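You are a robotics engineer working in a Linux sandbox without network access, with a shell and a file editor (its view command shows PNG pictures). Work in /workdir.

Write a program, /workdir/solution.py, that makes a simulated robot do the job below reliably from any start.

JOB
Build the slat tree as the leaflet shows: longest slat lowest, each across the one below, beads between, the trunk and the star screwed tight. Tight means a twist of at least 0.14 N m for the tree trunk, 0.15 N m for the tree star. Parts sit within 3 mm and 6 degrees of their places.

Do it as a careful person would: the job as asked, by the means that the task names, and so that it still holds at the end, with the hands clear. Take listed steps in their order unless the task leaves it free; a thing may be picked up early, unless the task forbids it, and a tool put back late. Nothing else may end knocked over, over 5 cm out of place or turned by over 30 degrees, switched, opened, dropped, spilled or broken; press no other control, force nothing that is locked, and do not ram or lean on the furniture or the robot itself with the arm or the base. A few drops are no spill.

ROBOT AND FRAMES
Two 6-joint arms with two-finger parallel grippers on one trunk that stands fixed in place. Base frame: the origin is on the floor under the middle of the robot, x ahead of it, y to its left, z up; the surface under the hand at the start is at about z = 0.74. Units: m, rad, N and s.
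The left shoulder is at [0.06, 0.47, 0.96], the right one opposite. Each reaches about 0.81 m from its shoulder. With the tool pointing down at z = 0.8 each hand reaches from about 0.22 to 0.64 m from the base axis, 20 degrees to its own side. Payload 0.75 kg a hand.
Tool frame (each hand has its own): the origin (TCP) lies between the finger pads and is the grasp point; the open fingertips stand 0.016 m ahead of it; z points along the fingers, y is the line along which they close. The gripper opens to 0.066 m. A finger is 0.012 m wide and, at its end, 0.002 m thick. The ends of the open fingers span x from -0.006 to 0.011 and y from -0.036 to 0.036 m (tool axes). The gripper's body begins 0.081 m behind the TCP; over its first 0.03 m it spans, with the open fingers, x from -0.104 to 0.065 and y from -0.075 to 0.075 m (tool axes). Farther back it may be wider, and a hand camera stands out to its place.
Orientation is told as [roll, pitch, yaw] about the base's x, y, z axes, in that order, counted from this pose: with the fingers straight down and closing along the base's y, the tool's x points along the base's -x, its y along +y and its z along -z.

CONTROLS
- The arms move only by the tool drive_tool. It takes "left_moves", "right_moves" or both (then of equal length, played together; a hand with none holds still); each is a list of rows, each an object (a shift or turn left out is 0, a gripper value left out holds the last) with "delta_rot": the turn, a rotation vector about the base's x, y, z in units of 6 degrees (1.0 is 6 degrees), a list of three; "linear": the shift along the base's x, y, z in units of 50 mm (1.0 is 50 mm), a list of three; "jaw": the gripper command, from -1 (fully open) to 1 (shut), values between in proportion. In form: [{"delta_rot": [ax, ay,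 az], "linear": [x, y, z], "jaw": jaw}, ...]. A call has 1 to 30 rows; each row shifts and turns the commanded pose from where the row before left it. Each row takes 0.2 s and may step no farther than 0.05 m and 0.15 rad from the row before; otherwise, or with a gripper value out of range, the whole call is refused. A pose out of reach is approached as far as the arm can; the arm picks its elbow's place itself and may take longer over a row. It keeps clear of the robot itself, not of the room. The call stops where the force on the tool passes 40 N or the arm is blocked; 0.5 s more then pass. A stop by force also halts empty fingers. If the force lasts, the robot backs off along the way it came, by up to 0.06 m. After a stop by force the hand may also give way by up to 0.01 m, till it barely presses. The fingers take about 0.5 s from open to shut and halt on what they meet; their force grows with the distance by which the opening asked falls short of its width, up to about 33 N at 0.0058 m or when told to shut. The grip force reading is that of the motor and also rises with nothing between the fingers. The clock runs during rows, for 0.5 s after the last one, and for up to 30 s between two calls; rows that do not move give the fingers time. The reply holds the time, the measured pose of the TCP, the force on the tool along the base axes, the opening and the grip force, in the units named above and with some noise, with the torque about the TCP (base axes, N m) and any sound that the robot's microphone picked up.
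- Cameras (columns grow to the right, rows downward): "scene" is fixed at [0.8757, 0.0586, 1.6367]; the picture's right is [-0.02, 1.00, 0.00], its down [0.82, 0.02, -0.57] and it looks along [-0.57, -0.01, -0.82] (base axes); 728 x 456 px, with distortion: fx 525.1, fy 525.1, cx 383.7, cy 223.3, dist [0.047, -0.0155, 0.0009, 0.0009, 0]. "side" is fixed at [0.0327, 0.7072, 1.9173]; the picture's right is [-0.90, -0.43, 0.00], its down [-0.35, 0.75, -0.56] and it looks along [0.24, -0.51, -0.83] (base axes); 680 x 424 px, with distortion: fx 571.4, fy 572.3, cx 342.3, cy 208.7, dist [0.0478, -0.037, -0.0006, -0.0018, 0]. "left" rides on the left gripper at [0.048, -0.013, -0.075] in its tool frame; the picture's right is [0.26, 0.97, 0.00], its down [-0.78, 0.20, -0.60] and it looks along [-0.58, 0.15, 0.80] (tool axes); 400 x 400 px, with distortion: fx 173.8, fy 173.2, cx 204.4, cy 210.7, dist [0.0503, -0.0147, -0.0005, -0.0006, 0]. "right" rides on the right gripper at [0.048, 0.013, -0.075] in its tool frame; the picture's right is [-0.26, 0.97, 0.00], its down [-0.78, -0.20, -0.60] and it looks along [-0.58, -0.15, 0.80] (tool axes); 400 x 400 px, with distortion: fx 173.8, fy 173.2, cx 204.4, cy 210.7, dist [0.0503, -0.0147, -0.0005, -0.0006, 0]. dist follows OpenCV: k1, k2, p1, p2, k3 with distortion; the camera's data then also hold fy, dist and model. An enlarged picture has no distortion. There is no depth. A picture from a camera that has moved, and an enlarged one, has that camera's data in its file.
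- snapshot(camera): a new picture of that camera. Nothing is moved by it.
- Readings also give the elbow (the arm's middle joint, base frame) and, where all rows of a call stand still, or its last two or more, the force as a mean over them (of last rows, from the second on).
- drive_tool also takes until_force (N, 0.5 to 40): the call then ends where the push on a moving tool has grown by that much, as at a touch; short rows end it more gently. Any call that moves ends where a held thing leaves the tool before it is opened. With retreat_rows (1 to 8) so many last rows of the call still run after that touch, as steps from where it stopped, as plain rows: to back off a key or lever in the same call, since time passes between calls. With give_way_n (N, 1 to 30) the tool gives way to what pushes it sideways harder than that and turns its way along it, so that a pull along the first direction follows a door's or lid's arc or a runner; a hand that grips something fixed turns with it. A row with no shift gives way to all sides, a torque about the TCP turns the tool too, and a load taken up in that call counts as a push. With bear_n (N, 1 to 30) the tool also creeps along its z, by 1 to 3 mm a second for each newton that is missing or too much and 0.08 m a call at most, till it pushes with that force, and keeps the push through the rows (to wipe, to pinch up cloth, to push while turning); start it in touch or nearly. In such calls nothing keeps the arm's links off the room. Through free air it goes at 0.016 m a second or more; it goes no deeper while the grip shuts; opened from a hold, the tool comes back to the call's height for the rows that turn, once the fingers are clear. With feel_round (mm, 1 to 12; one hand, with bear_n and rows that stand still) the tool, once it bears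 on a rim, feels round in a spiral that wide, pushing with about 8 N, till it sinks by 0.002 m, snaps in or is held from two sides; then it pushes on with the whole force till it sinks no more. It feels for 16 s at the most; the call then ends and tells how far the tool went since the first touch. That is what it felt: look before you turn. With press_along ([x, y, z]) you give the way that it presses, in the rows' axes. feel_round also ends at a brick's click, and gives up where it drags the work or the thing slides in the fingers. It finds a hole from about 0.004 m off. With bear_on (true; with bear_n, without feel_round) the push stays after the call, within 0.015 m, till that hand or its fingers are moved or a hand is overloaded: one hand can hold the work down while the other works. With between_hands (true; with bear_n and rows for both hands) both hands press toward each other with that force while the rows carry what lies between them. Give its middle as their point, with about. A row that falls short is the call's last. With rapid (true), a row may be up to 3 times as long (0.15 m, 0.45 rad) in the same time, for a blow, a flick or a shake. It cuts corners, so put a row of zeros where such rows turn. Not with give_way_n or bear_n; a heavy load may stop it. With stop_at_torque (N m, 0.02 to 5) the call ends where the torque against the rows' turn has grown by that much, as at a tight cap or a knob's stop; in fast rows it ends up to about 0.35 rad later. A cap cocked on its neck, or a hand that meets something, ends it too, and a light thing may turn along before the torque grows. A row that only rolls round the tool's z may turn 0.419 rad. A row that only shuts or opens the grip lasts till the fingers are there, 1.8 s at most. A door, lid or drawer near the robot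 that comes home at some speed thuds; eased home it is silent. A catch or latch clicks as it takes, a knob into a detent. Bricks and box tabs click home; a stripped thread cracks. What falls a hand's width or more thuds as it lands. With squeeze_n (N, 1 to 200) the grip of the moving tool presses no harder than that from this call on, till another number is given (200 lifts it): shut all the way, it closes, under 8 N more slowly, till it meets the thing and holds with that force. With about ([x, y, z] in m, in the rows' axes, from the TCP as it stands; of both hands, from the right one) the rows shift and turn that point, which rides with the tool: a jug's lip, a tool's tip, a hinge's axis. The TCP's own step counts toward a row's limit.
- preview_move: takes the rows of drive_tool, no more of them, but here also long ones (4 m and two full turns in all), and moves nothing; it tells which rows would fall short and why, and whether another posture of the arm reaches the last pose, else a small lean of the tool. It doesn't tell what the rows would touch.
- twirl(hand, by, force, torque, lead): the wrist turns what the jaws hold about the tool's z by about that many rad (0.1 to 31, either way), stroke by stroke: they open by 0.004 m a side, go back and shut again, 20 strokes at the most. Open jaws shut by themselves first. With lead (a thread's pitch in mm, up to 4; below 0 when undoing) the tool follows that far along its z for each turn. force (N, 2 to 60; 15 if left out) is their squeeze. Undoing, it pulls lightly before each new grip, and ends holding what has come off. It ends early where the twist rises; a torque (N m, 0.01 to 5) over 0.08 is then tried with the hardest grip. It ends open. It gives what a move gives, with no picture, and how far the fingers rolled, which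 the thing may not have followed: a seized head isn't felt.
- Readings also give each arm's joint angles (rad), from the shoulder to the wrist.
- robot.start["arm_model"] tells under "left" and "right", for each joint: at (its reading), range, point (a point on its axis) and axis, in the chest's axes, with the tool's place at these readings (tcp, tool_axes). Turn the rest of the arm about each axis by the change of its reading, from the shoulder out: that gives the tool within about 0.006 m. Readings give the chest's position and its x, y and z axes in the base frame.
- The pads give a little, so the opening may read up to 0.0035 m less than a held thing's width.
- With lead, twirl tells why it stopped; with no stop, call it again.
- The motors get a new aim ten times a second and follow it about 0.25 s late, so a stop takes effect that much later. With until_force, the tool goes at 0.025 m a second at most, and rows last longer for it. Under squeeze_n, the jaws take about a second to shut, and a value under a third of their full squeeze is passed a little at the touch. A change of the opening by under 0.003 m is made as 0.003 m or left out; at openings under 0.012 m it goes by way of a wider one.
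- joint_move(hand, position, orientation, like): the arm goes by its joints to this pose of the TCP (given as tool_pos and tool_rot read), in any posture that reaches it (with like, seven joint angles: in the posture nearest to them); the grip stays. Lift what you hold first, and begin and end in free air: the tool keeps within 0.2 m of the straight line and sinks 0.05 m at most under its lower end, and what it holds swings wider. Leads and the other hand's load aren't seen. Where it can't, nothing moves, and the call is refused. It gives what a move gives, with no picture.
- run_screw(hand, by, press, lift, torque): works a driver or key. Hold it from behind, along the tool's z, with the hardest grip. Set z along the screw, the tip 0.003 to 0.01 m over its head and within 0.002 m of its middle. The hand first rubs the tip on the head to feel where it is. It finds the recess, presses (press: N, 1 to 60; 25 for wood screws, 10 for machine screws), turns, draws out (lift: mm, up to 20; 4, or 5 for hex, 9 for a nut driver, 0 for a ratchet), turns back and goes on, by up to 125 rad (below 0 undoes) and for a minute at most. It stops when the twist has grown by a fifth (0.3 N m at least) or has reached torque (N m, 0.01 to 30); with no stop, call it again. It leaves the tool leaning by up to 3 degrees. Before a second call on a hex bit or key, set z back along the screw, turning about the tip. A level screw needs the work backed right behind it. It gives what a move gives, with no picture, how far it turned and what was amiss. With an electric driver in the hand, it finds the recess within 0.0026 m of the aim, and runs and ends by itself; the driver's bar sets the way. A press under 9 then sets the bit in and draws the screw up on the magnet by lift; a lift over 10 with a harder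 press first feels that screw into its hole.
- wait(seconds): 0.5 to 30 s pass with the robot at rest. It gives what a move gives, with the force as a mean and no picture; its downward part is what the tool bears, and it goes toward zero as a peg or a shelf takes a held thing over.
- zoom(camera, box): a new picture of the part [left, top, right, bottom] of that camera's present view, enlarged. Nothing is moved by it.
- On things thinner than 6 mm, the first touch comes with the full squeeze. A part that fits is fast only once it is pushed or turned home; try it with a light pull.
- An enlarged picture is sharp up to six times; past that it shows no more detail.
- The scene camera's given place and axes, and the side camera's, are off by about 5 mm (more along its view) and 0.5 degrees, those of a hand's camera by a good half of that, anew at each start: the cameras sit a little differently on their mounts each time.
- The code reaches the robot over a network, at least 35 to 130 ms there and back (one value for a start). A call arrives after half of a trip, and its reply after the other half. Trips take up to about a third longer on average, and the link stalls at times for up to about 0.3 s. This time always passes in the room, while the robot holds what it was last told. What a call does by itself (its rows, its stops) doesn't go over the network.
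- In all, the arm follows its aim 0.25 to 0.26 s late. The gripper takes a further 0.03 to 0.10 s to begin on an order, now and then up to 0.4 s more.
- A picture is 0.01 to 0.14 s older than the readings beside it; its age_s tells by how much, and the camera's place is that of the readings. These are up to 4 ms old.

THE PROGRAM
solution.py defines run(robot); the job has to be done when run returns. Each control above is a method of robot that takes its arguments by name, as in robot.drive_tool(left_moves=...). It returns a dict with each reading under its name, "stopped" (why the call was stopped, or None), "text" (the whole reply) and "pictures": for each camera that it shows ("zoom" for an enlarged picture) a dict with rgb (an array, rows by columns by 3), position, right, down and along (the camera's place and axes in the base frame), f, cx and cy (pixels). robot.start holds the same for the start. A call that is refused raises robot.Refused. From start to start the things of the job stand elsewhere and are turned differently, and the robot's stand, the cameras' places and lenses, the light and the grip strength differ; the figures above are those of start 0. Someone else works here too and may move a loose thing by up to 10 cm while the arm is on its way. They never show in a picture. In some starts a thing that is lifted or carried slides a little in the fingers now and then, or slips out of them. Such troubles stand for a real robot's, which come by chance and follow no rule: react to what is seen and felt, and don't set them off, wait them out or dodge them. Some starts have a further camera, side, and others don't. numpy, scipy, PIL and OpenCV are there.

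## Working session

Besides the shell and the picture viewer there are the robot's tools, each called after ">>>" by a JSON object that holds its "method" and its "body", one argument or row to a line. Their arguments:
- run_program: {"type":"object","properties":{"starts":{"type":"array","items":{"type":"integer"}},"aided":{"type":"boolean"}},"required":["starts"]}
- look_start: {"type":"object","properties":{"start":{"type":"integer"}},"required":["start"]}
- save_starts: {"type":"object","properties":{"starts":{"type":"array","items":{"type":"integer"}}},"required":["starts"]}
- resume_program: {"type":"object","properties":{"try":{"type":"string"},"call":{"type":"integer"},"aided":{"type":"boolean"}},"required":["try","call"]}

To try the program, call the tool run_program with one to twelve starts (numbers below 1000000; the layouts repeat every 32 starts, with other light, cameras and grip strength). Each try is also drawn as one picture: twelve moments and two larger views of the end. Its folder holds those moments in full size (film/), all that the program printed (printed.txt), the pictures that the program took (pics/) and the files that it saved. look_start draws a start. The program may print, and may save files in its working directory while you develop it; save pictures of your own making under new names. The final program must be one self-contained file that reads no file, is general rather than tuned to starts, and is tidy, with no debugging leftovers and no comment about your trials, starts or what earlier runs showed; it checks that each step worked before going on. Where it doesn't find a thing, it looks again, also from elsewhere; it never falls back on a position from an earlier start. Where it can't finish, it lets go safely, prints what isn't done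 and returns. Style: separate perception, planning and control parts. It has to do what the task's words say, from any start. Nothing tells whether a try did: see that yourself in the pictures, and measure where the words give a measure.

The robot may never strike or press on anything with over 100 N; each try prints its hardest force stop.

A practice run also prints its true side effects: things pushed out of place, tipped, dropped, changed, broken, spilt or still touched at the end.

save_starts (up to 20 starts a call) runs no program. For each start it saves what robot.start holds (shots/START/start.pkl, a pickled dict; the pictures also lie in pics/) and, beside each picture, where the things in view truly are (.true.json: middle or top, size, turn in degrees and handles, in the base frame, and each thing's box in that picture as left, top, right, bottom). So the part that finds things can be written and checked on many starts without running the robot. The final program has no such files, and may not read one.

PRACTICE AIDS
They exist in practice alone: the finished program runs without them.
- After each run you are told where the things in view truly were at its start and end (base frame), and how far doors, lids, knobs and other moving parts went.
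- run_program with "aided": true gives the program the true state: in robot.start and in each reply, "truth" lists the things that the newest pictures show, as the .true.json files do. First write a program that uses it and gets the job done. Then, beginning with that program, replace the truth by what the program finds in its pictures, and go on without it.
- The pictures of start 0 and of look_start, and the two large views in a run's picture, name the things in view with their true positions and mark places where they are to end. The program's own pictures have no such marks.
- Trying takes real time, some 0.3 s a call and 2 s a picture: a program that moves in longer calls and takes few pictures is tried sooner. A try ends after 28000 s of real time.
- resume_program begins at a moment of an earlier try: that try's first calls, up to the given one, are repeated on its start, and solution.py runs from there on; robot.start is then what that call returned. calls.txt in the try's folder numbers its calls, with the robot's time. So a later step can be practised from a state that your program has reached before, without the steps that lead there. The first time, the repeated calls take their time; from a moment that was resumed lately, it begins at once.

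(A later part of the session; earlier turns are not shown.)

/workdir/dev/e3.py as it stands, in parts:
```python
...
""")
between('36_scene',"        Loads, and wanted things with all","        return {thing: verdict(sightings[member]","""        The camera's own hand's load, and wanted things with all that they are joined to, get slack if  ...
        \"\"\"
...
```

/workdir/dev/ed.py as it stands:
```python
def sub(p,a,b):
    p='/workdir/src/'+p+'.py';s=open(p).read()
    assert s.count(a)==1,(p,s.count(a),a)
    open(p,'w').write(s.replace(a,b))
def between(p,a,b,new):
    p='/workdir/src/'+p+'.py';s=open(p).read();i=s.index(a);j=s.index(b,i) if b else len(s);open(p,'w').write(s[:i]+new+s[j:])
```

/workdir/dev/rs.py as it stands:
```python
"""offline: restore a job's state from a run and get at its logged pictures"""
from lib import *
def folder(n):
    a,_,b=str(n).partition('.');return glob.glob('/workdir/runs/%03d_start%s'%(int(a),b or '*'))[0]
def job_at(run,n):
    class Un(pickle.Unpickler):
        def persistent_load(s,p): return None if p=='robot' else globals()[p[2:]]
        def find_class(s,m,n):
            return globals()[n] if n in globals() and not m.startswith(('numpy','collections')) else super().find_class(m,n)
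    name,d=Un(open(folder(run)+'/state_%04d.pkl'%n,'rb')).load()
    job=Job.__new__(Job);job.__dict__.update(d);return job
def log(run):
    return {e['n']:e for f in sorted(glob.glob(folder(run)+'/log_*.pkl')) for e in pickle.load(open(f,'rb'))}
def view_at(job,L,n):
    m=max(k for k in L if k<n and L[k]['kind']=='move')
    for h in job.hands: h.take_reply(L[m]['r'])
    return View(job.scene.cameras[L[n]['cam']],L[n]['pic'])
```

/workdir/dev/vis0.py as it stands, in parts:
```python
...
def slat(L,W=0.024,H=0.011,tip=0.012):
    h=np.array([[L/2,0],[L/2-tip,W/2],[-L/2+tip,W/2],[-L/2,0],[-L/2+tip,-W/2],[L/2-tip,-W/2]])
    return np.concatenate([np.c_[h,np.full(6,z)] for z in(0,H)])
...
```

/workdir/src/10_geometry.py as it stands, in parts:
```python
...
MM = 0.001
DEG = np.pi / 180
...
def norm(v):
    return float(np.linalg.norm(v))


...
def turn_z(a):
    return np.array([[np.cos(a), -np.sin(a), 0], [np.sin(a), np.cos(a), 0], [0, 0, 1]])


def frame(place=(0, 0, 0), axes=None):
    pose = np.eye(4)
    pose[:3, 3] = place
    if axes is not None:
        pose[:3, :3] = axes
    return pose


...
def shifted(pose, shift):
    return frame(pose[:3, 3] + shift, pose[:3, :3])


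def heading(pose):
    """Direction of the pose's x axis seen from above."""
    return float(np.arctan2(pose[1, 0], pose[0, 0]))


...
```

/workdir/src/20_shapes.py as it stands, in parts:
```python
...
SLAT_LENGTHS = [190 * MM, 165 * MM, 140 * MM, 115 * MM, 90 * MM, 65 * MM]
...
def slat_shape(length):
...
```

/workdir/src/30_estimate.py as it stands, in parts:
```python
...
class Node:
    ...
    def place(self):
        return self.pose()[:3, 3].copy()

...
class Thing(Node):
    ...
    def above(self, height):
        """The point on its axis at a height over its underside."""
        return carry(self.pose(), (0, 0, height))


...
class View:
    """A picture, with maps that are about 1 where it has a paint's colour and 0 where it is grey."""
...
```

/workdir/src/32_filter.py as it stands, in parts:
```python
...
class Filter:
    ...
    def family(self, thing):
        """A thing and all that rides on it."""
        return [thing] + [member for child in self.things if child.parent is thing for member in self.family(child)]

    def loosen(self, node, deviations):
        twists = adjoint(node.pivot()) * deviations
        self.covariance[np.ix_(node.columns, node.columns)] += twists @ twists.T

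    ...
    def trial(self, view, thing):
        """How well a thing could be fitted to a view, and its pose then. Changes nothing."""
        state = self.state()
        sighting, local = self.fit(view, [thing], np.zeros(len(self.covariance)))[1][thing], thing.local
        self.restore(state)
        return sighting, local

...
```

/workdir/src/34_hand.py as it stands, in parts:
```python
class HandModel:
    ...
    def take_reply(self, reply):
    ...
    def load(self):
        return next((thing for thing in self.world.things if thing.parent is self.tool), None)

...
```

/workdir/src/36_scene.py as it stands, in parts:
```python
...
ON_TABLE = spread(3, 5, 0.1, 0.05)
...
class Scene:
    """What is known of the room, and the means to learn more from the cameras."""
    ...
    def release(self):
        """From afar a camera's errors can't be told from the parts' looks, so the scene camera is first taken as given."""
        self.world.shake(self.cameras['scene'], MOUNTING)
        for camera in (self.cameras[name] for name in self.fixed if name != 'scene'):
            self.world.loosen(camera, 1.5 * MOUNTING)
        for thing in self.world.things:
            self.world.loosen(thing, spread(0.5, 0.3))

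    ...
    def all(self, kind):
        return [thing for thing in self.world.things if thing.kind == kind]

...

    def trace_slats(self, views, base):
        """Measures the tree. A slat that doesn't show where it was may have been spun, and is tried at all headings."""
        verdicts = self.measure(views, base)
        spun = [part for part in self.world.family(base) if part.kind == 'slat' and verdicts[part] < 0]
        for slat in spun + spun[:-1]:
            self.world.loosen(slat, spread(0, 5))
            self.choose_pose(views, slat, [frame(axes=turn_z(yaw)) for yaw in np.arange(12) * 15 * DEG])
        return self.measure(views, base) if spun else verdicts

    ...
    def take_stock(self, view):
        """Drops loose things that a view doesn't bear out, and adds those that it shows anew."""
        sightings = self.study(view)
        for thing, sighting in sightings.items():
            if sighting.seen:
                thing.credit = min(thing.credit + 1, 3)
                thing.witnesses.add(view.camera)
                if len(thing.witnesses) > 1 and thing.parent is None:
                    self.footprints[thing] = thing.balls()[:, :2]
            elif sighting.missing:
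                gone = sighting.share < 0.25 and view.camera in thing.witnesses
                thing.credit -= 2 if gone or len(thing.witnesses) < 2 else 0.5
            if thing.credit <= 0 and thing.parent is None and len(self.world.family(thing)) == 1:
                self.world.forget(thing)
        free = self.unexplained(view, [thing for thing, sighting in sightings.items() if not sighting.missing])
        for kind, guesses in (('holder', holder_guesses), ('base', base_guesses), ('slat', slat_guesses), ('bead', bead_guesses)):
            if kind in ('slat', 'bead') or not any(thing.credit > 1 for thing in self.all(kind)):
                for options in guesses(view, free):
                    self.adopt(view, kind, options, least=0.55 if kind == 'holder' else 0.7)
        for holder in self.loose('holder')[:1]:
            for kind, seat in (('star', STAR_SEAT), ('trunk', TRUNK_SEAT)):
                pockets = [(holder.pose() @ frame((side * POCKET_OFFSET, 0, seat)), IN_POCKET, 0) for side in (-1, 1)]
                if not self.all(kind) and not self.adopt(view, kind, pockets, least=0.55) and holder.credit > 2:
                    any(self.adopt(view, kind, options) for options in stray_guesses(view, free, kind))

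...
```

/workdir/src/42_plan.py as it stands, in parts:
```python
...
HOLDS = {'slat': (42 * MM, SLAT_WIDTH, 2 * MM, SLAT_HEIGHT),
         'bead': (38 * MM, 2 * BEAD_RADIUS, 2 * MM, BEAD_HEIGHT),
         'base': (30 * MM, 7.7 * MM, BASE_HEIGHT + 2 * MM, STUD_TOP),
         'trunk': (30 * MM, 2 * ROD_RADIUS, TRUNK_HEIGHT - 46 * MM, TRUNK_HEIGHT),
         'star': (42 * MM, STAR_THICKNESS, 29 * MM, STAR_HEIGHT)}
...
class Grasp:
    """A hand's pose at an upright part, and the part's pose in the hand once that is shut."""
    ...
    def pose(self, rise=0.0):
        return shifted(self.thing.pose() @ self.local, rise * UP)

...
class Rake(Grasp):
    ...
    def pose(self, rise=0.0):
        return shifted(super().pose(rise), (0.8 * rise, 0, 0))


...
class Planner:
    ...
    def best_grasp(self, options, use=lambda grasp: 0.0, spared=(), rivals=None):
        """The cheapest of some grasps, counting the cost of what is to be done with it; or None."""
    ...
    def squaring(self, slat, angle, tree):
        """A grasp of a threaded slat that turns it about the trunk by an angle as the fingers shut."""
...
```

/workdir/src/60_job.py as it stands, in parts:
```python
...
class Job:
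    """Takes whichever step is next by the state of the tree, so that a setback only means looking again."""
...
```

View /workdir/dev/a.png

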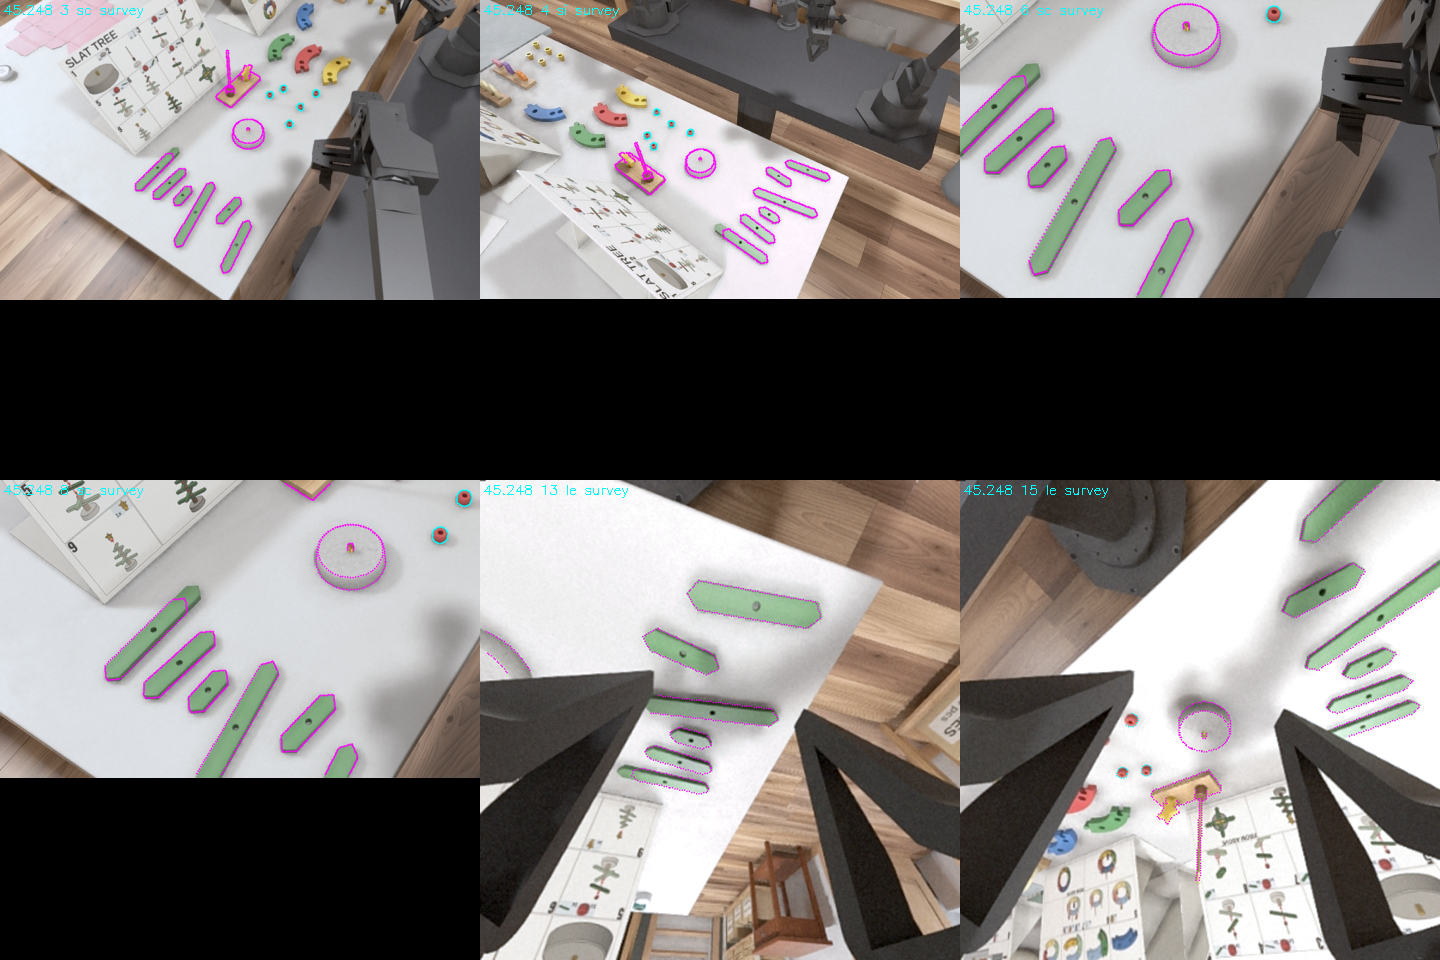

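```bash
cd /workdir; grep -n "class Sighting" -A48 src/3[02]*.py | cut -d- -f3- | cut -c1-160; sed -n '/    def trial/,/^    def /p' src/32_filter.py; cat dev/sv.py; cat dev/surv.sh
```

```text
src/32_filter.py:40:class Sighting:
    """How much of a thing's outline a view should show, and which share of that it does.

    Straight edges fit wherever a long thing is along its length, so there a landmark has to fit too: an end or the hole.
    """

    def __init__(self, view, thing, traces):
        slides = not thing.mounted() if thing.kind == 'slat' else thing.kind == 'trunk' and thing.held()
        self.points, self.ends, self.merit, matched, landmarks = 0, 0, 0, 0, []
        for trace in traces:
            good = trace.found & (np.abs(trace.misses(view)) < 1.2 + 1.2 * trace.noise(view) + trace.blur)
            self.merit += 2 * good.sum() - len(good)
            if trace.landmark and len(good) >= 6 and (slides or (thing.kind == 'bead' and not thing.mounted())):
                landmarks.append(good.mean() > 0.35)
            if not isinstance(trace.piece, Mouth):
                too_thin = trace.piece.girth < min(8 * MM, 4.5 / trace.scale(view))      # so its colour may not show
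                self.points += good.sum() + (~good).sum() * (0.25 if too_thin else 1)
                self.ends += trace.landmark and good.mean() >= 0.5
                matched += good.sum()
        self.share = min(matched / max(self.points, 1), 0.5 if landmarks and not any(landmarks) else 1)
        self.missing = self.points >= (20 if thing.mounted() else 8) and self.share < 0.6
        self.seen = self.points >= 8 and self.share >= 0.6 and (any(landmarks) or not slides)
        self.amiss = self.missing or not all(landmarks)


def verdict(sightings):
    """1 where a view bears out a group of things on the whole, -1 where it doesn't, 0 where it can't tell."""
    return int(np.sign(sum(sighting.points * (int(sighting.seen) - int(sighting.missing)) for sighting in sightings)))


def convincing(before, after):
    """Whether a fit with more slack is so good that a group of things must have moved. Glare can feign less."""
    share = sum(sighting.points * sighting.share for sighting in after) / max(1, sum(sighting.points for sighting in after))
    gain = sum(sighting.merit for sighting in after) - sum(sighting.merit for sighting in before)
    return verdict(after) > 0 and gain > 0 and share > (0.8 if verdict(before) > 0 else 0.7)


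class Filter:
    """An iterated Kalman filter over the poses of all frames, measured by outline edges."""

    def __init__(self):
        self.nodes, self.things, self.hands = [], [], []
        self.covariance = np.zeros((0, 0))
        self.random = np.random.default_rng(0)

    def allot(self, deviations):
        size = len(self.covariance)
        self.covariance = np.pad(self.covariance, (0, len(deviations)))
        columns = np.arange(size, size + len(deviations))
    def trial(self, view, thing):
        """How well a thing could be fitted to a view, and its pose then. Changes nothing."""
        state = self.state()
        sighting, local = self.fit(view, [thing], np.zeros(len(self.covariance)))[1][thing], thing.local
        self.restore(state)
        return sighting, local

    def update(self, view, things):
"""sv.py RUN.START... : replays the survey's pictures; prints the base's error after each stage (env PATCH = code to exec)."""
from lib import *
import glob,os,sys
exec(os.environ.get('PATCH',''))
def folder(n):
    a,_,b=str(n).partition('.');return glob.glob('/workdir/runs/%03d_start%s'%(int(a),b or '*'))[0]
class End(BaseException): pass
class R:
    def __init__(s,d):
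        s.start=pickle.load(open(d+'/start.pkl','rb'));s.log=pickle.load(open(d+'/log_00.pkl','rb'));s.k=0;s.truth=s.start.get('truth')
def play(run):
    r=R(folder(run));j=Job(r);S=j.scene;out=[]
    def err():
        T=[t for t in r.start['truth'] if t['name']=='cast stone base'];b=S.loose('base')
        if not T or not b: return '-'
        c=b[0].columns;sd=np.sqrt(np.trace(j.world.covariance[np.ix_(c[:2],c[:2])]))
        return '%.0f/%.0f'%(norm((np.array(T[0]['centre'])-b[0].place())[:2])/MM,sd/MM)
    for name in S.fixed: S.take_stock(View(S.cameras[name],r.start['pictures'][name]))
    out.append(err());n=0
    for e in r.log:
        if e['tag']!='survey': break
        if e['kind']=='move':
            for h in j.hands: h.take_reply(e['r'])
        else:
            if e['cam'] in('left','right') and not n and hasattr(S,'release') and not os.environ.get('OLD'): n=1;S.release()
            c0=S.cameras[e['cam']].pose();k0=set(j.world.things)
            v=View(S.cameras[e['cam']],e['pic']);S.take_stock(v);out.append(e['cam'][:2]+err()+('(%.0f%s)'%(norm(S.cameras[e['cam']].place()-c0[:3,3])/MM,'+'*len(set(j.world.things)-k0)) if e['cam'] in('left','right') else ''))
    print(run,' '.join(out[-9:]),'n=%d'%len(j.world.things),flush=True)
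for a in sys.argv[1:]: play(a)
#!/bin/bash
# offline replay of the logged surveys
cd /workdir; python dev/build.py y1 >/dev/null; mkdir -p /tmp/r; cd /tmp/r; export OMP_NUM_THREADS=1 OPENBLAS_NUM_THREADS=1
for s in "$@"; do echo "STOP='set the base';REPLAY=('$s',99)" > /workdir/dev/opt.py; python /workdir/dev/offline.py | tail -3 | head -2 | grep -v "halted\|calls"; echo $s $(grep -o " [A-Z][A-Z][0-9]" trace.txt | tr -d '\n') $(tail -1 trace.txt); done; : > /workdir/dev/opt.py
```

```bash
cd /workdir; sed -n '/    def allot/,/    def behind_arms/p' src/32_filter.py; sed -n '/    def traces/,/    def fit/p' src/32_filter.py | tail -32; sed -n '/^class Thing/,/^class [A-Z][a-z]*[^g]:/p' src/30_estimate.py | head -30
```

```text
    def allot(self, deviations):
        size = len(self.covariance)
        self.covariance = np.pad(self.covariance, (0, len(deviations)))
        columns = np.arange(size, size + len(deviations))
        self.covariance[columns, columns] = np.square(deviations)
        return columns

    def enter(self, node):
        self.nodes.append(node)
        if isinstance(node, Thing):
            self.things.append(node)
        return node

    def forget(self, thing):
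        self.nodes.remove(thing)
        self.things.remove(thing)
        first, count = thing.columns[0], len(thing.columns)
        self.covariance = np.delete(np.delete(self.covariance, thing.columns, 0), thing.columns, 1)
        for node in self.nodes:
            if node.columns[0] > first:
                node.columns = node.columns - count

    def family(self, thing):
        """A thing and all that rides on it."""
        return [thing] + [member for child in self.things if child.parent is thing for member in self.family(child)]

    def loosen(self, node, deviations):
        twists = adjoint(node.pivot()) * deviations
        self.covariance[np.ix_(node.columns, node.columns)] += twists @ twists.T

    def state(self):
        return [node.value() for node in self.nodes], self.covariance.copy()

    def restore(self, state):
        values, self.covariance = state
        self.apply(values, np.zeros(len(self.covariance)))

    def reset(self, node, local, parent, deviations):
        """Puts a frame somewhere anew, with no memory of what was known about it."""
        node.local, node.parent = local, parent
        self.covariance[node.columns] = 0
        self.covariance[:, node.columns] = 0
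        self.loosen(node, deviations)

    def drift(self, thing, camera):
        """How a thing on the table moves with each of a camera's errors if it is to stay put in the picture."""
        pose, twists = thing.pose(), camera.twists(len(self.covariance))
        ray, moves = pose[:3, 3] - camera.place(), twists[:3] + np.cross(twists[3:].T, pose[:3, 3]).T
        moves -= np.outer(ray / ray[2], moves[2])
        return np.vstack([pose[:3, :3].T @ moves, np.outer(pose[2, :3], twists[5])])

    def sight(self, thing, camera):
        """Takes a thing's place as read off a picture, so that it shares that camera's errors."""
        change = np.eye(len(self.covariance))
        change[thing.columns] = self.drift(thing, camera)
        self.covariance = change @ self.covariance @ change.T

    def shake(self, camera, deviations):
        """Adds doubt about a camera's pose, and about the places of all things with it."""
        moves = np.eye(len(self.covariance))
        for thing in self.things:
            moves[thing.columns] = self.drift(thing, camera)
        moves = moves[:, camera.columns] * deviations
        self.covariance += moves @ moves.T

    def doubt(self, node, other, point):
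        """The level direction in which the place of one frame against another is least certain."""
        size = len(self.covariance)
        twists = node.twists(size) - other.twists(size)
        moves = (twists[:3] + np.cross(twists[3:].T, point).T)[:2]
        return np.r_[np.linalg.eigh(moves @ self.covariance @ moves.T)[1][:, 1], 0]

    def apply(self, values, error):
        for node, value in zip(self.nodes, values):
            node.assign(value, error[node.columns])

    def hidden(self, view, points, paints, owners):
        """Which points lie behind something, or before their own colour. Owners are (thing, piece) and rows."""
        eye, result = view.camera.place(), np.zeros(len(points), bool)
        for thing in self.things + [finger for hand in self.hands for finger in hand.fingers]:
            pose, margin = thing.pose(), (1.5 if thing.kind == 'finger' else 0.7) * MM
            gaps = ray_gaps(eye, points, carry(pose, [solid.middle for solid in thing.solids]))[0]
            for solid, gap in zip(thing.solids, gaps.T):
                near = (gap < solid.radius + 2 * margin) & ~result
                for owner, piece, rows in owners:
                    if owner is thing and (piece is solid or not isinstance(piece, Solid)):
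                        near[rows] = False
                rows = np.flatnonzero(near)
                if len(rows):
                    enters, leaves = ray_spans(eye, points[rows], pose, solid, margin)
                    behind = (paints[rows] == solid.paint) & (solid.paint != 'stone')
                    result[rows[(enters < leaves) & (leaves > 0) & ((enters < 1) | behind)]] = True
        enters, leaves = ray_spans(eye, points, np.eye(4), DECK, 2 * MM)
        return result | ((enters < leaves) & (leaves > 0) & (enters < 1)) | self.behind_arms(view.camera, points)

    def behind_arms(self, camera, points):
            return np.zeros(size)
        camera_twists, probes = view.camera.twists(size), []
        for trace in traces:
            every = max(1, len(trace.points) // 14)
            points = carry(trace.thing.pose(), trace.points[::every])
            slopes = view.slopes(points)
            moves = np.concatenate([slopes, np.cross(points[:, None], slopes)], -1)
            pixels = view.pixels(points)
            probes.append((trace, pixels, trace.normals[::every], moves, trace.thing.twists(size) - camera_twists))
        values, vectors = np.linalg.eigh(self.covariance)
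        root = vectors * np.sqrt(np.maximum(values, 0))
        modes = np.concatenate([(moves @ (twists @ root)).reshape(-1, size) for *_, moves, twists in probes])
        variances, directions = np.linalg.eigh(2 * modes.T @ modes / len(modes))      # in pixels squared
        count = min(int((variances > 1).sum()), 8)
        if variances[-1] < 4:
            return np.zeros(size)
        basis, best, width = root @ directions[:, -count:], np.zeros(count), 1.3
        for _ in range(4):
            blur = float(np.clip(0.2 * width * np.sqrt(variances[-1]), 1.0, 12.0))
            maps = {paint: cv2.GaussianBlur(view.maps[paint], (0, 0), blur) for paint in {t.piece.paint for t in traces}}
            tries = best + width * self.random.standard_normal((900, count))
            tries[0], tries[1] = best, 0
            score = -0.1 * (tries ** 2).sum(1)
            for trace, pixels, normals, moves, twists in probes:
                moved = pixels + np.einsum('nij,sj->sni', moves @ (twists @ basis), tries)
                image = maps[trace.piece.paint]
                contrast = sample(image, moved - blur * normals) - sample(image, moved + 1.5 * blur * normals)
                score += contrast.sum(1)
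            best, width = tries[score.argmax()], 0.45 * width
        return basis @ best

    def fit(self, view, things, start):
class Thing(Node):
    def __init__(self, kind, shape, columns, local, parent=None, length=0.0):
        super().__init__(columns, local, parent)
        self.kind, self.shape, self.length = kind, shape, length
        self.solids = [piece for piece in shape if isinstance(piece, Solid)]
        self.credit, self.witnesses = 1, set()      # how often, and by which cameras, it was confirmed
        self.absences = 0                           # the views on end that showed nothing in its place

    def mounted(self):
        return isinstance(self.parent, Thing)

    def held(self):
        return self.parent is not None and not self.mounted()

    def root(self):
        return self.parent.root() if self.mounted() else self

    def lying(self):
        return slant(self.pose()) > 45 * DEG

    def pivot(self):
        if self.held():
            return inverse(self.local) @ frame((0, 0, PAD))
        return frame(axes=self.local[:3, :3].T)

    def balls(self):
        return carry_balls(self.pose(), balls_of(self.kind, self.length))

    def above(self, height):
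        """The point on its axis at a height over its underside."""
```

```bash
cd /workdir/dev; cat > e.py <<'EOF'
from ed import *
sub('30_estimate','''        super().__init__(columns, local, parent)
        self.kind, self.shape, self.length = kind, shape, length
        self.solids = [piece for piece in shape if isinstance(piece, Solid)]
        self.credit, self.witnesses = 1, set()      # how often, and by which cameras, it was confirmed
        self.absences = 0                           # the views on end that showed nothing in its place
''','''        super().__init__(columns, local, parent)
        self.kind = kind
        self.reshape(shape, length)
        self.credit, self.witnesses = 1, set()      # how often, and by which cameras, it was confirmed
        self.absences = 0                           # the views on end that showed nothing in its place

    def reshape(self, shape, length):
        self.shape, self.length = shape, length
        self.solids = [piece for piece in shape if isinstance(piece, Solid)]
''')
sub('36_scene','''    def trace_slats(self, views, base):''','''    def lengthen(self, view, slat):
        """A shadow can feign a slat's end. So one that is amiss is taken for longer if it then shows well from end to end."""
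        def fit(length, local):
            slat.reshape(slat_shape(length), length)
            slat.local = local
            return self.world.trial(view, slat)[0]

        own = slat.length, slat.local
        longer = [(length, slat.local @ frame((side * (length - slat.length) / 2, 0, 0)))
                  for length in SLAT_LENGTHS if length > slat.length for side in (-1, 1)]
        for option in longer:
            sighting = fit(*option)
            if sighting.ends == 2 and not sighting.amiss and sighting.share > 0.8:
                return self.world.loosen(slat, ON_TABLE)
        fit(*own)

    def trace_slats(self, views, base):''')
sub('36_scene','''        for thing, sighting in sightings.items():
            if sighting.seen:
                thing.credit = min(thing.credit + 1, 3)
''','''        for thing, sighting in sightings.items():
            if sighting.seen and sighting.amiss and thing.kind == 'slat' and thing.parent is None:
                self.lengthen(view, thing)
            if sighting.seen:
                thing.credit = min(thing.credit + 1, 3)
''')
EOF
python e.py; grep -n "def slat_shape" -B2 -A14 ../src/20_shapes.py; grep -n "SLAT_LENGTHS =" ../src/*; grep -n "def balls_of" -B2 -A3 ../src/*.py
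cat > sv2.py <<'EOF'
from rs import *
import sys
class R:
    def __init__(s,d):
        s.start=pickle.load(open(d+'/start.pkl','rb'));s.log=pickle.load(open(d+'/log_00.pkl','rb'))
l0=Scene.lengthen;EV=[]
def lg(s,v,t):
    a=t.length;l0(s,v,t);EV.append('%s:%d%s'%(v.camera.name[:2],a*1000,'->%d'%(t.length*1000) if a!=t.length else ''))
Scene.lengthen=lg
for r in sys.argv[1:]:
 for d in sorted(glob.glob('../runs/%03d_start%s'%(int(r.split('.')[0]),(r+'.*').split('.')[1]))):
    EV.clear();r=R(d);j=Job(r);S=j.scene;n=0
    for name in S.fixed: S.take_stock(View(S.cameras[name],r.start['pictures'][name]))
    for e in r.log:
        if e['tag']!='survey': break
        if e['kind']=='move':
            for h in j.hands: h.take_reply(e['r'])
        else:
            if e['cam'] in('left','right') and not n: n=1;S.release()
            S.take_stock(View(S.cameras[e['cam']],e['pic']))
    T=[t for t in r.start['truth'] if t['name']=='tree slat']
    out=[]
    for s in sorted(S.all('slat'),key=lambda s:s.length):
        t=min(T,key=lambda t:norm((np.array(t['centre'])-s.place())[:2]))
        out.append('%d%s'%(s.length*1000,'' if abs(t['size'][0]-s.length)<.005 else '(WRONG)'))
    print(d[8:],' '.join(out),'beads',len(S.all('bead')),EV,flush=True)
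EOF
export OMP_NUM_THREADS=1 OPENBLAS_NUM_THREADS=1; (python sv2.py 45 43 41 > z1.txt 2>&1 &  python sv2.py 42 38 37 > z2.txt 2>&1; wait); cat z1.txt z2.txt | sed 's/65 90 115 140 165 190 beads 5/ok/' | grep -v 'ok \[\]'; cat z1.txt z2.txt | wc -l
```

```text
96-
97-
98:def slat_shape(length):
99-    layers = []
100-    for z, inset in ((0, 0.6 * MM), (0.6 * MM, 0), (SLAT_HEIGHT - 0.6 * MM, 0), (SLAT_HEIGHT, 0.6 * MM)):
101-        end, side = length / 2 - 0.3 * MM - 1.41 * inset, SLAT_WIDTH / 2 - inset
102-        neck = end - 0.92 * side
103-        layers.append([(x, y, z) for x, y in ((end, 0), (neck, side), (-neck, side), (-end, 0), (-neck, -side), (neck, -side))])
104-    return [Plank(np.concatenate(layers), 'green', waist=(0, 10 * MM - length / 2, length / 2 - 10 * MM))] + hole(SLAT_HEIGHT, 'green')
105-
106-
107-def bead_shape():
108-    return [lathe([(8.6, 0), (10, 2.2), (10.3, 4.2), (10.3, 10.6), (10, 12.6), (8.6, 14.8)], 'red')] + hole(BEAD_HEIGHT, 'red')
109-
110-
111-def base_shape():
112-    return [lathe([(47, 0), (45, 22), (43.1, 24.3)], 'stone'), Rim(43.1 * MM, BASE_HEIGHT, 'stone'),
../src/20_shapes.py:9:SLAT_LENGTHS = [190 * MM, 165 * MM, 140 * MM, 115 * MM, 90 * MM, 65 * MM]
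../src/20_shapes.py-155-
../src/20_shapes.py-156-
../src/20_shapes.py:157:def balls_of(kind, length):
../src/20_shapes.py-158-    """Balls that roughly fill a part, the one at its middle first."""
../src/20_shapes.py-159-    if kind == 'slat':
../src/20_shapes.py-160-        ends = length / 2 / MM - 11
045_start243 ok ['sc:190']
045_start248 ok ['si:140->165']
043_start219 ok ['le:115']
043_start220 ok ['sc:190', 'sc:140', 'sc:140', 'sc:190']
043_start225 ok ['sc:140']
043_start226 65 90 115 140 165 190 beads 6 []
043_start228 ok ['sc:140', 'sc:190', 'sc:190']
041_start199 ok ['sc:140', 'sc:190', 'sc:165', 'sc:140', 'sc:190', 'sc:165', 'le:115']
042_start206 ok ['sc:190', 'sc:190']
042_start208 ok ['le:115']
042_start229 ok ['sc:190', 'le:65']
038_start171 ok ['si:165', 'si:165']
038_start172 ok ['sc:190']
038_start175 ok ['si:90->190']
038_start180 ok ['sc:115', 'sc:165', 'sc:190', 'sc:165', 'sc:190']
038_start181 ok ['sc:140']
037_start164 ok ['sc:190']
037_start167 ok ['sc:140', 'sc:140']
037_start168 ok ['sc:190']
037_start169 ok ['sc:165']
72
```

```bash
cd /workdir/runs/044_start237; awk '{printf "%s", ($4=="zoom"?"z":$4=="snapshot"?"s":"."); if(NR%100==0) print " ",$1,$2}' calls.txt; echo; ls /tmp/pics237/*.png | sed 's/.*\///' | sort -n | awk -F_ '$1>=430 && $1<=640' | tr '\n' ' '; cat /tmp/pics237/998_zoom.json | head -c 700
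```

```text
..sszzzz..s.s.s.s...s.s.s.s....s.s.....szzz..s.......s...s.s......szzz..s........s....s.s.....szzz..  100 181.1
s.......s...sz.s.....szzz.s.......s...sz.s.....zzzsz..sz.....szzzzsz.s..zzz.z......zz.....z...sz.s..  200 313.2
......z.s.s......z.s.s.....z.s.s.....z.s.s.....z.s.s.....z.....sz.............sz.................s.s  300 515.0
.....sz.sz..zzz.z.....zz.........zs...s.s.....sz.sz..zzz..z........zz........zs...s.s.......sz.sz..z  400 666.0
zz.z......zz..........zs...s.s.....sz.sz...zzz..z......zz........zs...s.s.......sz.sz...zzz.z.......  500 814.9
.zz........zs...s.s.....sz.sz...zzz.z.......zz........zszzzzzzzzzzzzzzzzzzzzzzzzzzzzzzzz...s.s......  600 955.0
zzzzzz..s.s......zzzzzz..s.s.......zzzzzz...s.s......zzzzzzzz..s.s......zzzzzzzz..s.s......zzzzzzzz.  700 1089.0
s.s.......zzzzzzzz.s.s......zzzzzzzz...s.s......sz.sz..zzz..z.......zz.......zszzz...s.s......zzzzzz  800 1227.1
zz..s.s......zzzzzzzz..s.s......zzzz..s.s.....sz.sz..zzz.z......zz.....zs...s.s.....sz.szz....zzz.z.  900 1366.6
..........zz......zs...s.s.....sz.sz..zzz.z.......zz.....zs...s.s......sz..sz..zz.z......zz.....zszz  1000 1506.6
zzzz....s.s........zzzz..s.s.....sz..sz...zzz.z.......zz....sz.....sz....s.s..zzzz....s.s..zzzz....s  1100 1660.6
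.s.zzzz....s.s.zzzz....s.s..zzzz....s.s.zzzz....s.s..zzzz..............zzzzzz
430_left.png 432_left.png 440_left.png 441_zoom.png 443_left.png 444_zoom.png 447_zoom.png 448_zoom.png 449_zoom.png 451_zoom.png 459_zoom.png 460_zoom.png 471_zoom.png 472_left.png 477_right.png 479_right.png 485_right.png 486_zoom.png 488_right.png 489_zoom.png 493_zoom.png 494_zoom.png 495_zoom.png 498_zoom.png 505_zoom.png 506_zoom.png 516_zoom.png 517_right.png 521_left.png 523_left.png 531_left.png 532_zoom.png 535_left.png 536_zoom.png 540_zoom.png 541_zoom.png 542_zoom.png 544_zoom.png 553_zoom.png 554_zoom.png 564_zoom.png 565_left.png 569_right.png 571_right.png 577_right.png 578_zoom.png 580_right.png 581_zoom.png 585_zoom.png 586_zoom.png 587_zoom.png 589_zoom.png 598_zoom.png 599_zoom.png 608_zoom.png 609_right.png 610_zoom.png 611_zoom.png 612_zoom.png 613_zoom.png 614_zoom.png 615_zoom.png 616_zoom.png 617_zoom.png 618_zoom.png 619_zoom.png 620_zoom.png 621_zoom.png 622_zoom.png 623_zoom.png 624_zoom.png 625_zoom.png 626_zoom.png 627_zoom.png 628_zoom.png 629_zoom.png 630_zoom.png 632_zoom.png 633_zoom.png 634_zoom.png 635_zoom.png 636_zoom.png 637_zoom.png 638_zoom.png 639_zoom.png 640_zoom.png {"position": [0.3181, -0.0928, 1.0698], "right": [-0.2816, 0.9545, 0.0979], "down": [0.6545, 0.1165, 0.747], "along": [0.7016, 0.2745, -0.6576], "f": 441.0, "cx": 171.4, "cy": 365.8, "age_s": 0.051}
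```

```bash
cd /workdir/dev; sed -n '/def best_grasp/,/def squaring/p' ../src/42_plan.py; grep -n "^LEANS" ../src/*; sed -n '/def first_heading/,/^    def [a-e,g-z]/p' ../src/42_plan.py; cat > sq2.py <<'EOF'
from rs import *
import sys,time
for r in sys.argv[1:]:
  d=folder(r);ns=[int(l.split()[0]) for l in open(d+'/trace.txt') if l.split()[2:3] in(['add_layer'],['set_star'])]
  out=[]
  for n in ns:
    job=job_at(r,n);S=job.stack
    if len(S)<3: continue
    o=''
    for k in range(2,len(S),2):
        g=job.planner.squaring(S[k],3*DEG,job.world.family(job.base));o+=g.hand.name[0] if g else '-'
    out.append('%d:%s'%(len(S),o))
  print(r,job.base.place()[:2],'%.0f'%(heading(S[0].pose())/DEG),*out,flush=True)
EOF
export OMP_NUM_THREADS=1 OPENBLAS_NUM_THREADS=1; time (python sq2.py 45.269 45.237 45.242 45.243 45.244 45.245 > z1.txt 2>&1 &  python sq2.py 45.247 45.246 45.249 45.250 45.251 43.221 > z2.txt 2>&1; wait); cat z1.txt z2.txt
```

```text
    def best_grasp(self, options, use=lambda grasp: 0.0, spared=(), rivals=None):
        """The cheapest of some grasps, counting the cost of what is to be done with it; or None."""
        ranked = sorted(((grasp.cost + strain(grasp.hand.joints_for(grasp.pose())), grasp) for grasp in options),
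                        key=lambda option: option[0])
        best, best_cost, uses, spaces = None, np.inf, {}, {}
        for least, grasp in ranked:
            if least >= best_cost:
                break
            if least + uses.get(grasp.style, 0) >= best_cost:
                continue
            key = grasp.hand, grasp.opening
            if key not in spaces:
                spaces[key] = Space(self.scene, Body(*key), (grasp.thing, *spared), rivals)
            cost = grasp.cost + spaces[key].cost(grasp.approach())
            if cost < best_cost:
                if grasp.style not in uses:
                    uses[grasp.style] = use(grasp)
                if cost + uses[grasp.style] < best_cost:
                    best, best_cost = grasp, cost + uses[grasp.style]
        return best

    def grasp_for(self, thing, target, hands):
        """A grasp that serves the target, else one by which the part can be laid where another does."""
        options = self.grasps(thing, [hand for hand in self.hands if not hand.load()])
        for grasp in options:
            grasp.cost += 0.3 * self.tried[thing, grasp.style]
        direct = target and self.best_grasp([grasp for grasp in options if grasp.hand in hands],
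                                            lambda grasp: self.lowering(grasp.hand, thing, grasp.grip, target)[0])
        return direct or self.best_grasp(
            options, lambda grasp: 0 if self.resting_place(grasp.hand, thing, grasp.grip, target, hands) else np.inf)

    def squaring(self, slat, angle, tree):
../src/42_plan.py:10:LEANS = np.array([0, 15, -15, 25, -25, 35, -35, 43, 50]) * DEG
    def first_heading(self, hand, base, slat, tip):
        """A heading of the lowest slat that lets a hand thread both ways and later reach the base between them."""
        grips = [inverse(Grasp(hand, slat, yaw, lean).local) for lean in LEANS for yaw in (0, np.pi)]

        def threading(yaw):
            return min([4] + [strain(hand.joints_for(frame(tip + HOVER * UP, turn_z(yaw)) @ inverse(grip))) for grip in grips])

        options = [(cost + 8 * abs(off) + threading(yaw + off + 45 * DEG) + threading(yaw + off - 45 * DEG), yaw + off)
                   for cost, yaw, _ in self.presses(hand, base) for off in (-3 * DEG, 0, 3 * DEG)]
        return min(options, default=(0, hand.azimuth(tip)))[1] + 45 * DEG

    def collar_stroke(self, hand, base, trunk, rivals):
45.269 [ 0.36 -0.06] -23 3:l 4:l 5:lr 6:lr 7:lrr 8:lrr 9:rrrr 10:rrrr 11:rrrrr
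45.237 [ 0.34 -0.04] -34 3:l 4:l 5:ll 6:lr 7:lrr 8:rlr 9:rlrr 10:lrrr 11:lrrlr
45.242 [ 0.32 -0.03] -39 3:l 4:l 5:ll 6:ll 7:rlr 8:llr 9:llrr 10:rlrr 11:rlrlr
45.243 [ 0.35 -0.04] -35 3:l 4:l 5:ll 6:ll 7:llr 8:llr 9:lrrr 10:lrrr 11:rrrlr
45.244 [ 0.34 -0.04] -35 3:l 4:l 5:ll 6:ll 7:lrr 8:lrr 9:lrrr 10:lrrr 11:lrrlr
45.245 [ 0.33 -0.05] -38 3:l 4:l 5:ll 6:ll 7:lrr 8:lrr 9:llrr 10:llrr 11:rrrrr
45.247 [ 0.37 -0.05] -23 3:l 4:l 5:rr 6:lr 7:rrr 8:lrr 9:lrrr 10:llrr 11:lrrrr
45.246 [ 0.32 -0.02] -33 3:l 4:l 5:ll 6:ll 7:rlr 8:rlr 9:rrrr 10:rlrr 11:llrrr
45.249 [ 0.34 -0.05] -31 3:l 4:l 5:ll 6:lr 7:rlr 8:rrr 9:llrr 10:rlrr 11:rrrrr
45.250 [ 0.36 -0.06] -114 3:r 4:l 4:l 5:rr 6:rr 7:rrr 8:lrr 9:rrrr 10:lrrr 11:lrrrr
45.251 [ 0.34 -0.05] -32 3:l 4:l 5:ll 6:lr 7:rrr 8:rlr 9:rrrr 10:rrrr 11:rlrrr
43.221 [ 0.32 -0.03] -120 3:r 4:r 5:rr 6:rr 7:rrr 8:rrr 9:rrlr 10:rrrr 11:rrlrr
real	0m31.562s
user	0m51.610s
sys	0m0.313s
```

```bash
cd /workdir/dev; cat > sq3.py <<'EOF'
from rs import *
import sys,time
for r in sys.argv[1:]:
  d=folder(r);ns=[int(l.split()[0]) for l in open(d+'/trace.txt') if l.split()[2:3] in(['add_layer'],['set_star'])]
  for n in ns:
    job=job_at(r,n);S=job.stack
    if len(S) not in(3,5,6,8): continue
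    h0=heading(S[0].pose());b0=job.base.local;out=[]
    for h in(-45,-35,-25,-20,-15,-10,-5):
        job.base.local=b0@frame(axes=turn_z(h*DEG-h0))
        o=''
        for k in range(2,len(S),2):
            g=job.planner.squaring(S[k],-3*DEG,job.world.family(job.base));o+=(g.hand.name[0]+'%d/%d '%(g.style[1]/DEG,g.style[2]/MM) if g else '- ')
        out.append('%d: %s|'%(h,o))
    print(r,len(S),*out,flush=True)
EOF
export OMP_NUM_THREADS=1 OPENBLAS_NUM_THREADS=1; (python sq3.py 45.269 > z1.txt 2>&1 &  python sq3.py 45.247 > z2.txt 2>&1; wait); cat z1.txt z2.txt; sed -n '/^class Grasp/,/^class Rake/p' ../src/42_plan.py; sed -n '/^class Space/,/^class Router/p' ../src/40_space.py
```

```text
45.269 3 -45: r-14/56 | -35: r25/0 | -25: l50/0 | -20: l50/0 | -15: l50/0 | -10: l50/0 | -5: l50/0 |
45.269 5 -45: r-14/56 l25/0 | -35: r25/-56 l25/0 | -25: r-14/56 r25/0 | -20: r-14/56 r25/0 | -15: l-25/42 r25/0 | -10: l-25/42 r25/0 | -5: l-25/42 r25/0 |
45.269 6 -45: r-14/56 l25/0 | -35: r25/-56 l25/0 | -25: r-14/56 r14/-15 | -20: r-14/56 r14/-15 | -15: l-25/42 r14/-15 | -10: l-25/42 r14/-15 | -5: l-25/42 r14/-15 |
45.269 8 -45: r-14/56 l14/-42 r0/0 | -35: r25/-56 r0/-42 r0/0 | -25: r-14/56 r0/-42 r0/0 | -20: l35/-28 r0/-42 r0/0 | -15: l35/-28 r0/-42 r0/0 | -10: l35/-28 r0/-42 r0/0 | -5: l35/-28 r0/-42 r0/0 |
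45.247 3 -45: r-14/56 | -35: r25/0 | -25: l50/0 | -20: l50/0 | -15: l50/0 | -10: l50/0 | -5: l50/0 |
45.247 5 -45: r-14/56 l25/0 | -35: r25/-56 l25/0 | -25: l35/-28 l25/0 | -20: r-14/56 r25/0 | -15: r-14/56 r25/0 | -10: l-25/42 r25/0 | -5: l-25/42 r25/0 |
45.247 6 -45: r-14/56 l25/-15 | -35: r25/-56 l25/0 | -25: l43/-28 l25/0 | -20: r-14/56 r14/-15 | -15: r-14/56 r14/-15 | -10: l-25/42 r14/-15 | -5: l-25/42 r14/-15 |
45.247 8 -45: r-14/56 l14/-42 r0/0 | -35: r25/-56 l14/-42 r0/0 | -25: r25/-56 r0/-42 r0/0 | -20: r-14/56 r0/-42 r0/0 | -15: r-14/56 r0/-42 r0/0 | -10: r-14/56 r0/-42 r0/0 | -5: r-14/56 r0/-42 r0/0 |
class Grasp:
    """A hand's pose at an upright part, and the part's pose in the hand once that is shut."""

    def __init__(self, hand, thing, yaw, lean, offset=0.0, skew=0.0, roll=0.0):
        self.hand, self.thing, self.style, self.roll = hand, thing, (hand.name, lean, offset), roll
        self.opening, self.width, tips, top = HOLDS[thing.kind]
        self.hover = top - tips + HOVER
        if roll and thing.kind == 'slat':       # the upper fingertip must still reach down the slat's side
            self.opening, tips = self.width + 10 * MM + 40 * MM * abs(skew), 0.7 * MM
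        pinch = np.array([offset, 0, tips + pinch_rise(lean)])
        self.grip = inverse(frame(pinch, tool_axes(0, lean)) @ BACK_TO_TCP)
        self.local = frame(turn_z(yaw) @ pinch + UP * self.opening / 2 * abs(np.sin(roll)),
                           turn_z(skew) @ turn_x(roll) @ tool_axes(yaw, lean)) @ BACK_TO_TCP
        self.cost = 0.5 * abs(lean) + 12 * abs(offset) + 3 * abs(skew) + 6 * abs(roll)

    def pose(self, rise=0.0):
        return shifted(self.thing.pose() @ self.local, rise * UP)

    def approach(self):
        return [self.pose(rise) for rise in np.linspace(self.hover, 0, 2 + int(self.hover / (25 * MM)))]


class SideGrasp(Grasp):
    """A grasp of a lying part. The fingers lean toward its underside, which for a bead may be either end."""

    def __init__(self, hand, thing, lean, flipped):
        self.hand, self.thing, self.style, self.roll, self.cost = hand, thing, (hand.name, lean, 0.0), 0.0, 0.0
        height, self.width = GIRDLES[thing.kind]
        self.opening, self.hover = min(self.width + 20 * MM, FULL_GAP), 55 * MM
        pose = thing.pose() @ (frame((0, 0, BEAD_HEIGHT), turn_x(np.pi)) if flipped else np.eye(4))
        pinch, yaw = carry(pose, (0, 0, height)), np.arctan2(-pose[1, 2], -pose[0, 2])
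        pinch[2] = max(pinch[2], TABLE_Z + 1.5 * MM + pinch_rise(lean))
        tool = frame(pinch, tool_axes(yaw + np.pi * (lean < 0), lean)) @ BACK_TO_TCP
        self.local, self.grip = inverse(thing.pose()) @ tool, inverse(tool) @ pose


class Rake(Grasp):
class Space:
    """The room as one body may use it. Past the farthest parts stands the leaflet, which leans back."""

    def __init__(self, scene, body, spared=(), rivals=None, travelling=False):
        """Fingertips and load may touch the spared things. Rivals are balls of the other arm."""
        self.body, self.hand, self.marks, self.rivals = body, body.hand, scene.marks(), rivals
        self.travelling = travelling
        pieces = [(None, DECK.planes)]
        for thing in scene.world.things:
            if thing is not body.load and thing.parent not in [hand.tool for hand in scene.world.hands]:
                pieces += [(thing, solid.planes @ inverse(thing.pose())) for solid in thing.solids]
        self.planes = np.concatenate([planes for _, planes in pieces])
        self.starts = np.cumsum([0] + [len(planes) for _, planes in pieces[:-1]])
        count = len(body.balls(self.hand.arm.read))
        self.first_load = count - len(body.riders) + 2 * len(FINGER_BALLS)
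        self.spared = np.outer(np.arange(count) >= self.first_load - 20, [thing in spared for thing, _ in pieces])

    @classmethod
    def for_travel(cls, scene, hand):
        other = hand.other()
        return cls(scene, Body.of(hand), rivals=Body.of(other).balls(other.arm.read), travelling=True)

    def gaps(self, q):
        """Each ball's distance from the nearest obstacle."""
        balls = self.body.balls(q)
        x, y, z, radii = balls.T
        things = np.maximum.reduceat(balls[:, :3] @ self.planes[:, :3].T + self.planes[:, 3], self.starts, axis=1)
        wall = far_side(self.marks, y) + 0.055 + 0.45 * (z - TABLE_Z)
        floor = z - TABLE_Z + (-12 * MM if self.travelling else 8 * MM)
        if not self.travelling:
            floor[self.first_load:] = np.inf
        gaps = np.minimum(np.where(self.spared, np.inf, things).min(1), np.minimum(wall - x, floor))
        if self.rivals is not None:
            gaps = np.minimum(gaps, clearances(balls, self.rivals) + radii)
        if self.travelling and self.body.load is not None:     # a load is kept over the table
            k = self.first_load
            gaps[k] = min(gaps[k], x[k] + radii[k] + 2 * TRAVEL_ROOM - self.marks[:, 0].min())
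        return gaps - radii

    def costs(self, poses):
        """Costs of a row of tool poses, as far as they are within reach and touch nothing."""
        costs, last = [], None
        for pose in poses:
            q = self.hand.joints_for(pose)
            if strain(q) == np.inf or (last is not None and np.abs(q - last).max() > 0.9):
                break
            room, last = self.gaps(q).min(), q
            if room < 2 * MM:
                break
            costs.append(strain(q) + max(0.0, 1 - room / (10 * MM)))
        return costs

    def cost(self, poses):
        costs = self.costs(poses)
        return max(costs) if len(costs) == len(poses) else np.inf


class Router:
```

```bash
cd /workdir/dev; cat > sq3.py <<'EOF'
from rs import *
import sys,time
def squaring2(self, slat, angle, tree):
    reach = slat.length / 2 - 16 * MM
    options = [Grasp(hand, slat, yaw, lean*DEG, offset) for hand in self.hands for yaw in (0, np.pi) for lean in range(-48,49,6)
               for offset in np.linspace(-reach,reach,11)]
    top = max(part.above(HOLDS[part.kind][3])[2] for part in tree)
    for grasp in options:
        grasp.local = frame(axes=turn_z(angle)) @ grasp.local
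        grasp.hover = max(grasp.hover, top - slat.place()[2] + 20 * MM)
    return self.best_grasp(options, spared=[thing for thing in tree if thing.place()[2] < slat.place()[2]])
rng=np.random.default_rng(0)
for r in sys.argv[1:]:
  d=folder(r);ns=[int(l.split()[0]) for l in open(d+'/trace.txt') if l.split()[2:3] in(['add_layer'],['set_star'])]
  for n in ns:
    job=job_at(r,n);S=job.stack
    if len(S) not in(3,6,9): continue
    h0=heading(S[0].pose());b0=job.base.local;out=[];s0=S[2].local;t=[0,0]
    for h in range(-40,-8,2):
        job.base.local=shifted(b0,np.r_[rng.normal(size=2)*4*MM,0])@frame(axes=turn_z(h*DEG-h0));a=rng.choice([-5,5])*DEG
        S[2].local=s0@frame(axes=turn_z(-a));o=''
        for i,f in enumerate((Planner.squaring,squaring2)):
            t0=time.process_time();g=f(job.planner,S[2],a,job.world.family(job.base));o+=(g.hand.name[0] if g else '-');t[i]=max(t[i],time.process_time()-t0)
        out.append(o)
    print(r,len(S),*out,np.round(t,1),flush=True)
EOF
export OMP_NUM_THREADS=1 OPENBLAS_NUM_THREADS=1; (python sq3.py 45.269 45.244 > z1.txt 2>&1 &  python sq3.py 45.247 43.223 > z2.txt 2>&1; wait); cat z1.txt z2.txt
```

```text
45.269 3 rr rr ll ll ll ll ll ll ll ll ll ll ll ll ll ll [0.3 0.5]
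45.269 6 lr rr ll ll ll lr ll ll ll ll ll ll ll ll ll ll [0.3 0.6]
45.269 9 rr rr ll ll ll lr lr lr lr lr lr lr lr lr lr lr [0.3 0.7]
45.244 3 ll ll ll ll ll ll ll ll ll ll ll ll ll ll ll ll [0.3 0.5]
45.244 6 ll ll ll ll ll ll ll ll ll ll ll ll ll ll ll ll [0.3 0.7]
45.244 9 ll lr lr lr ll ll ll ll lr ll ll ll ll ll ll ll [0.4 0.7]
45.247 3 rr rr rr rr ll ll ll ll ll ll ll ll ll ll ll ll [0.2 0.4]
45.247 6 rr rr rr rr rr lr ll ll lr ll ll lr ll ll ll ll [0.3 0.6]
45.247 9 rr rr rr rr lr lr lr ll lr lr lr lr lr lr lr lr [0.3 0.6]
43.223 3 rr rr rr rr rr rr rr rr rr rr rr rr lr ll ll ll [0.3 0.5]
43.223 6 rr rr rr rr rr rr rr rr rr rr rr rr rr rr rr rr [0.2 0.5]
43.223 9 rr rr rr rr rr rr rr rr rr rr rr rr rr rr rr lr [0.3 0.6]
```

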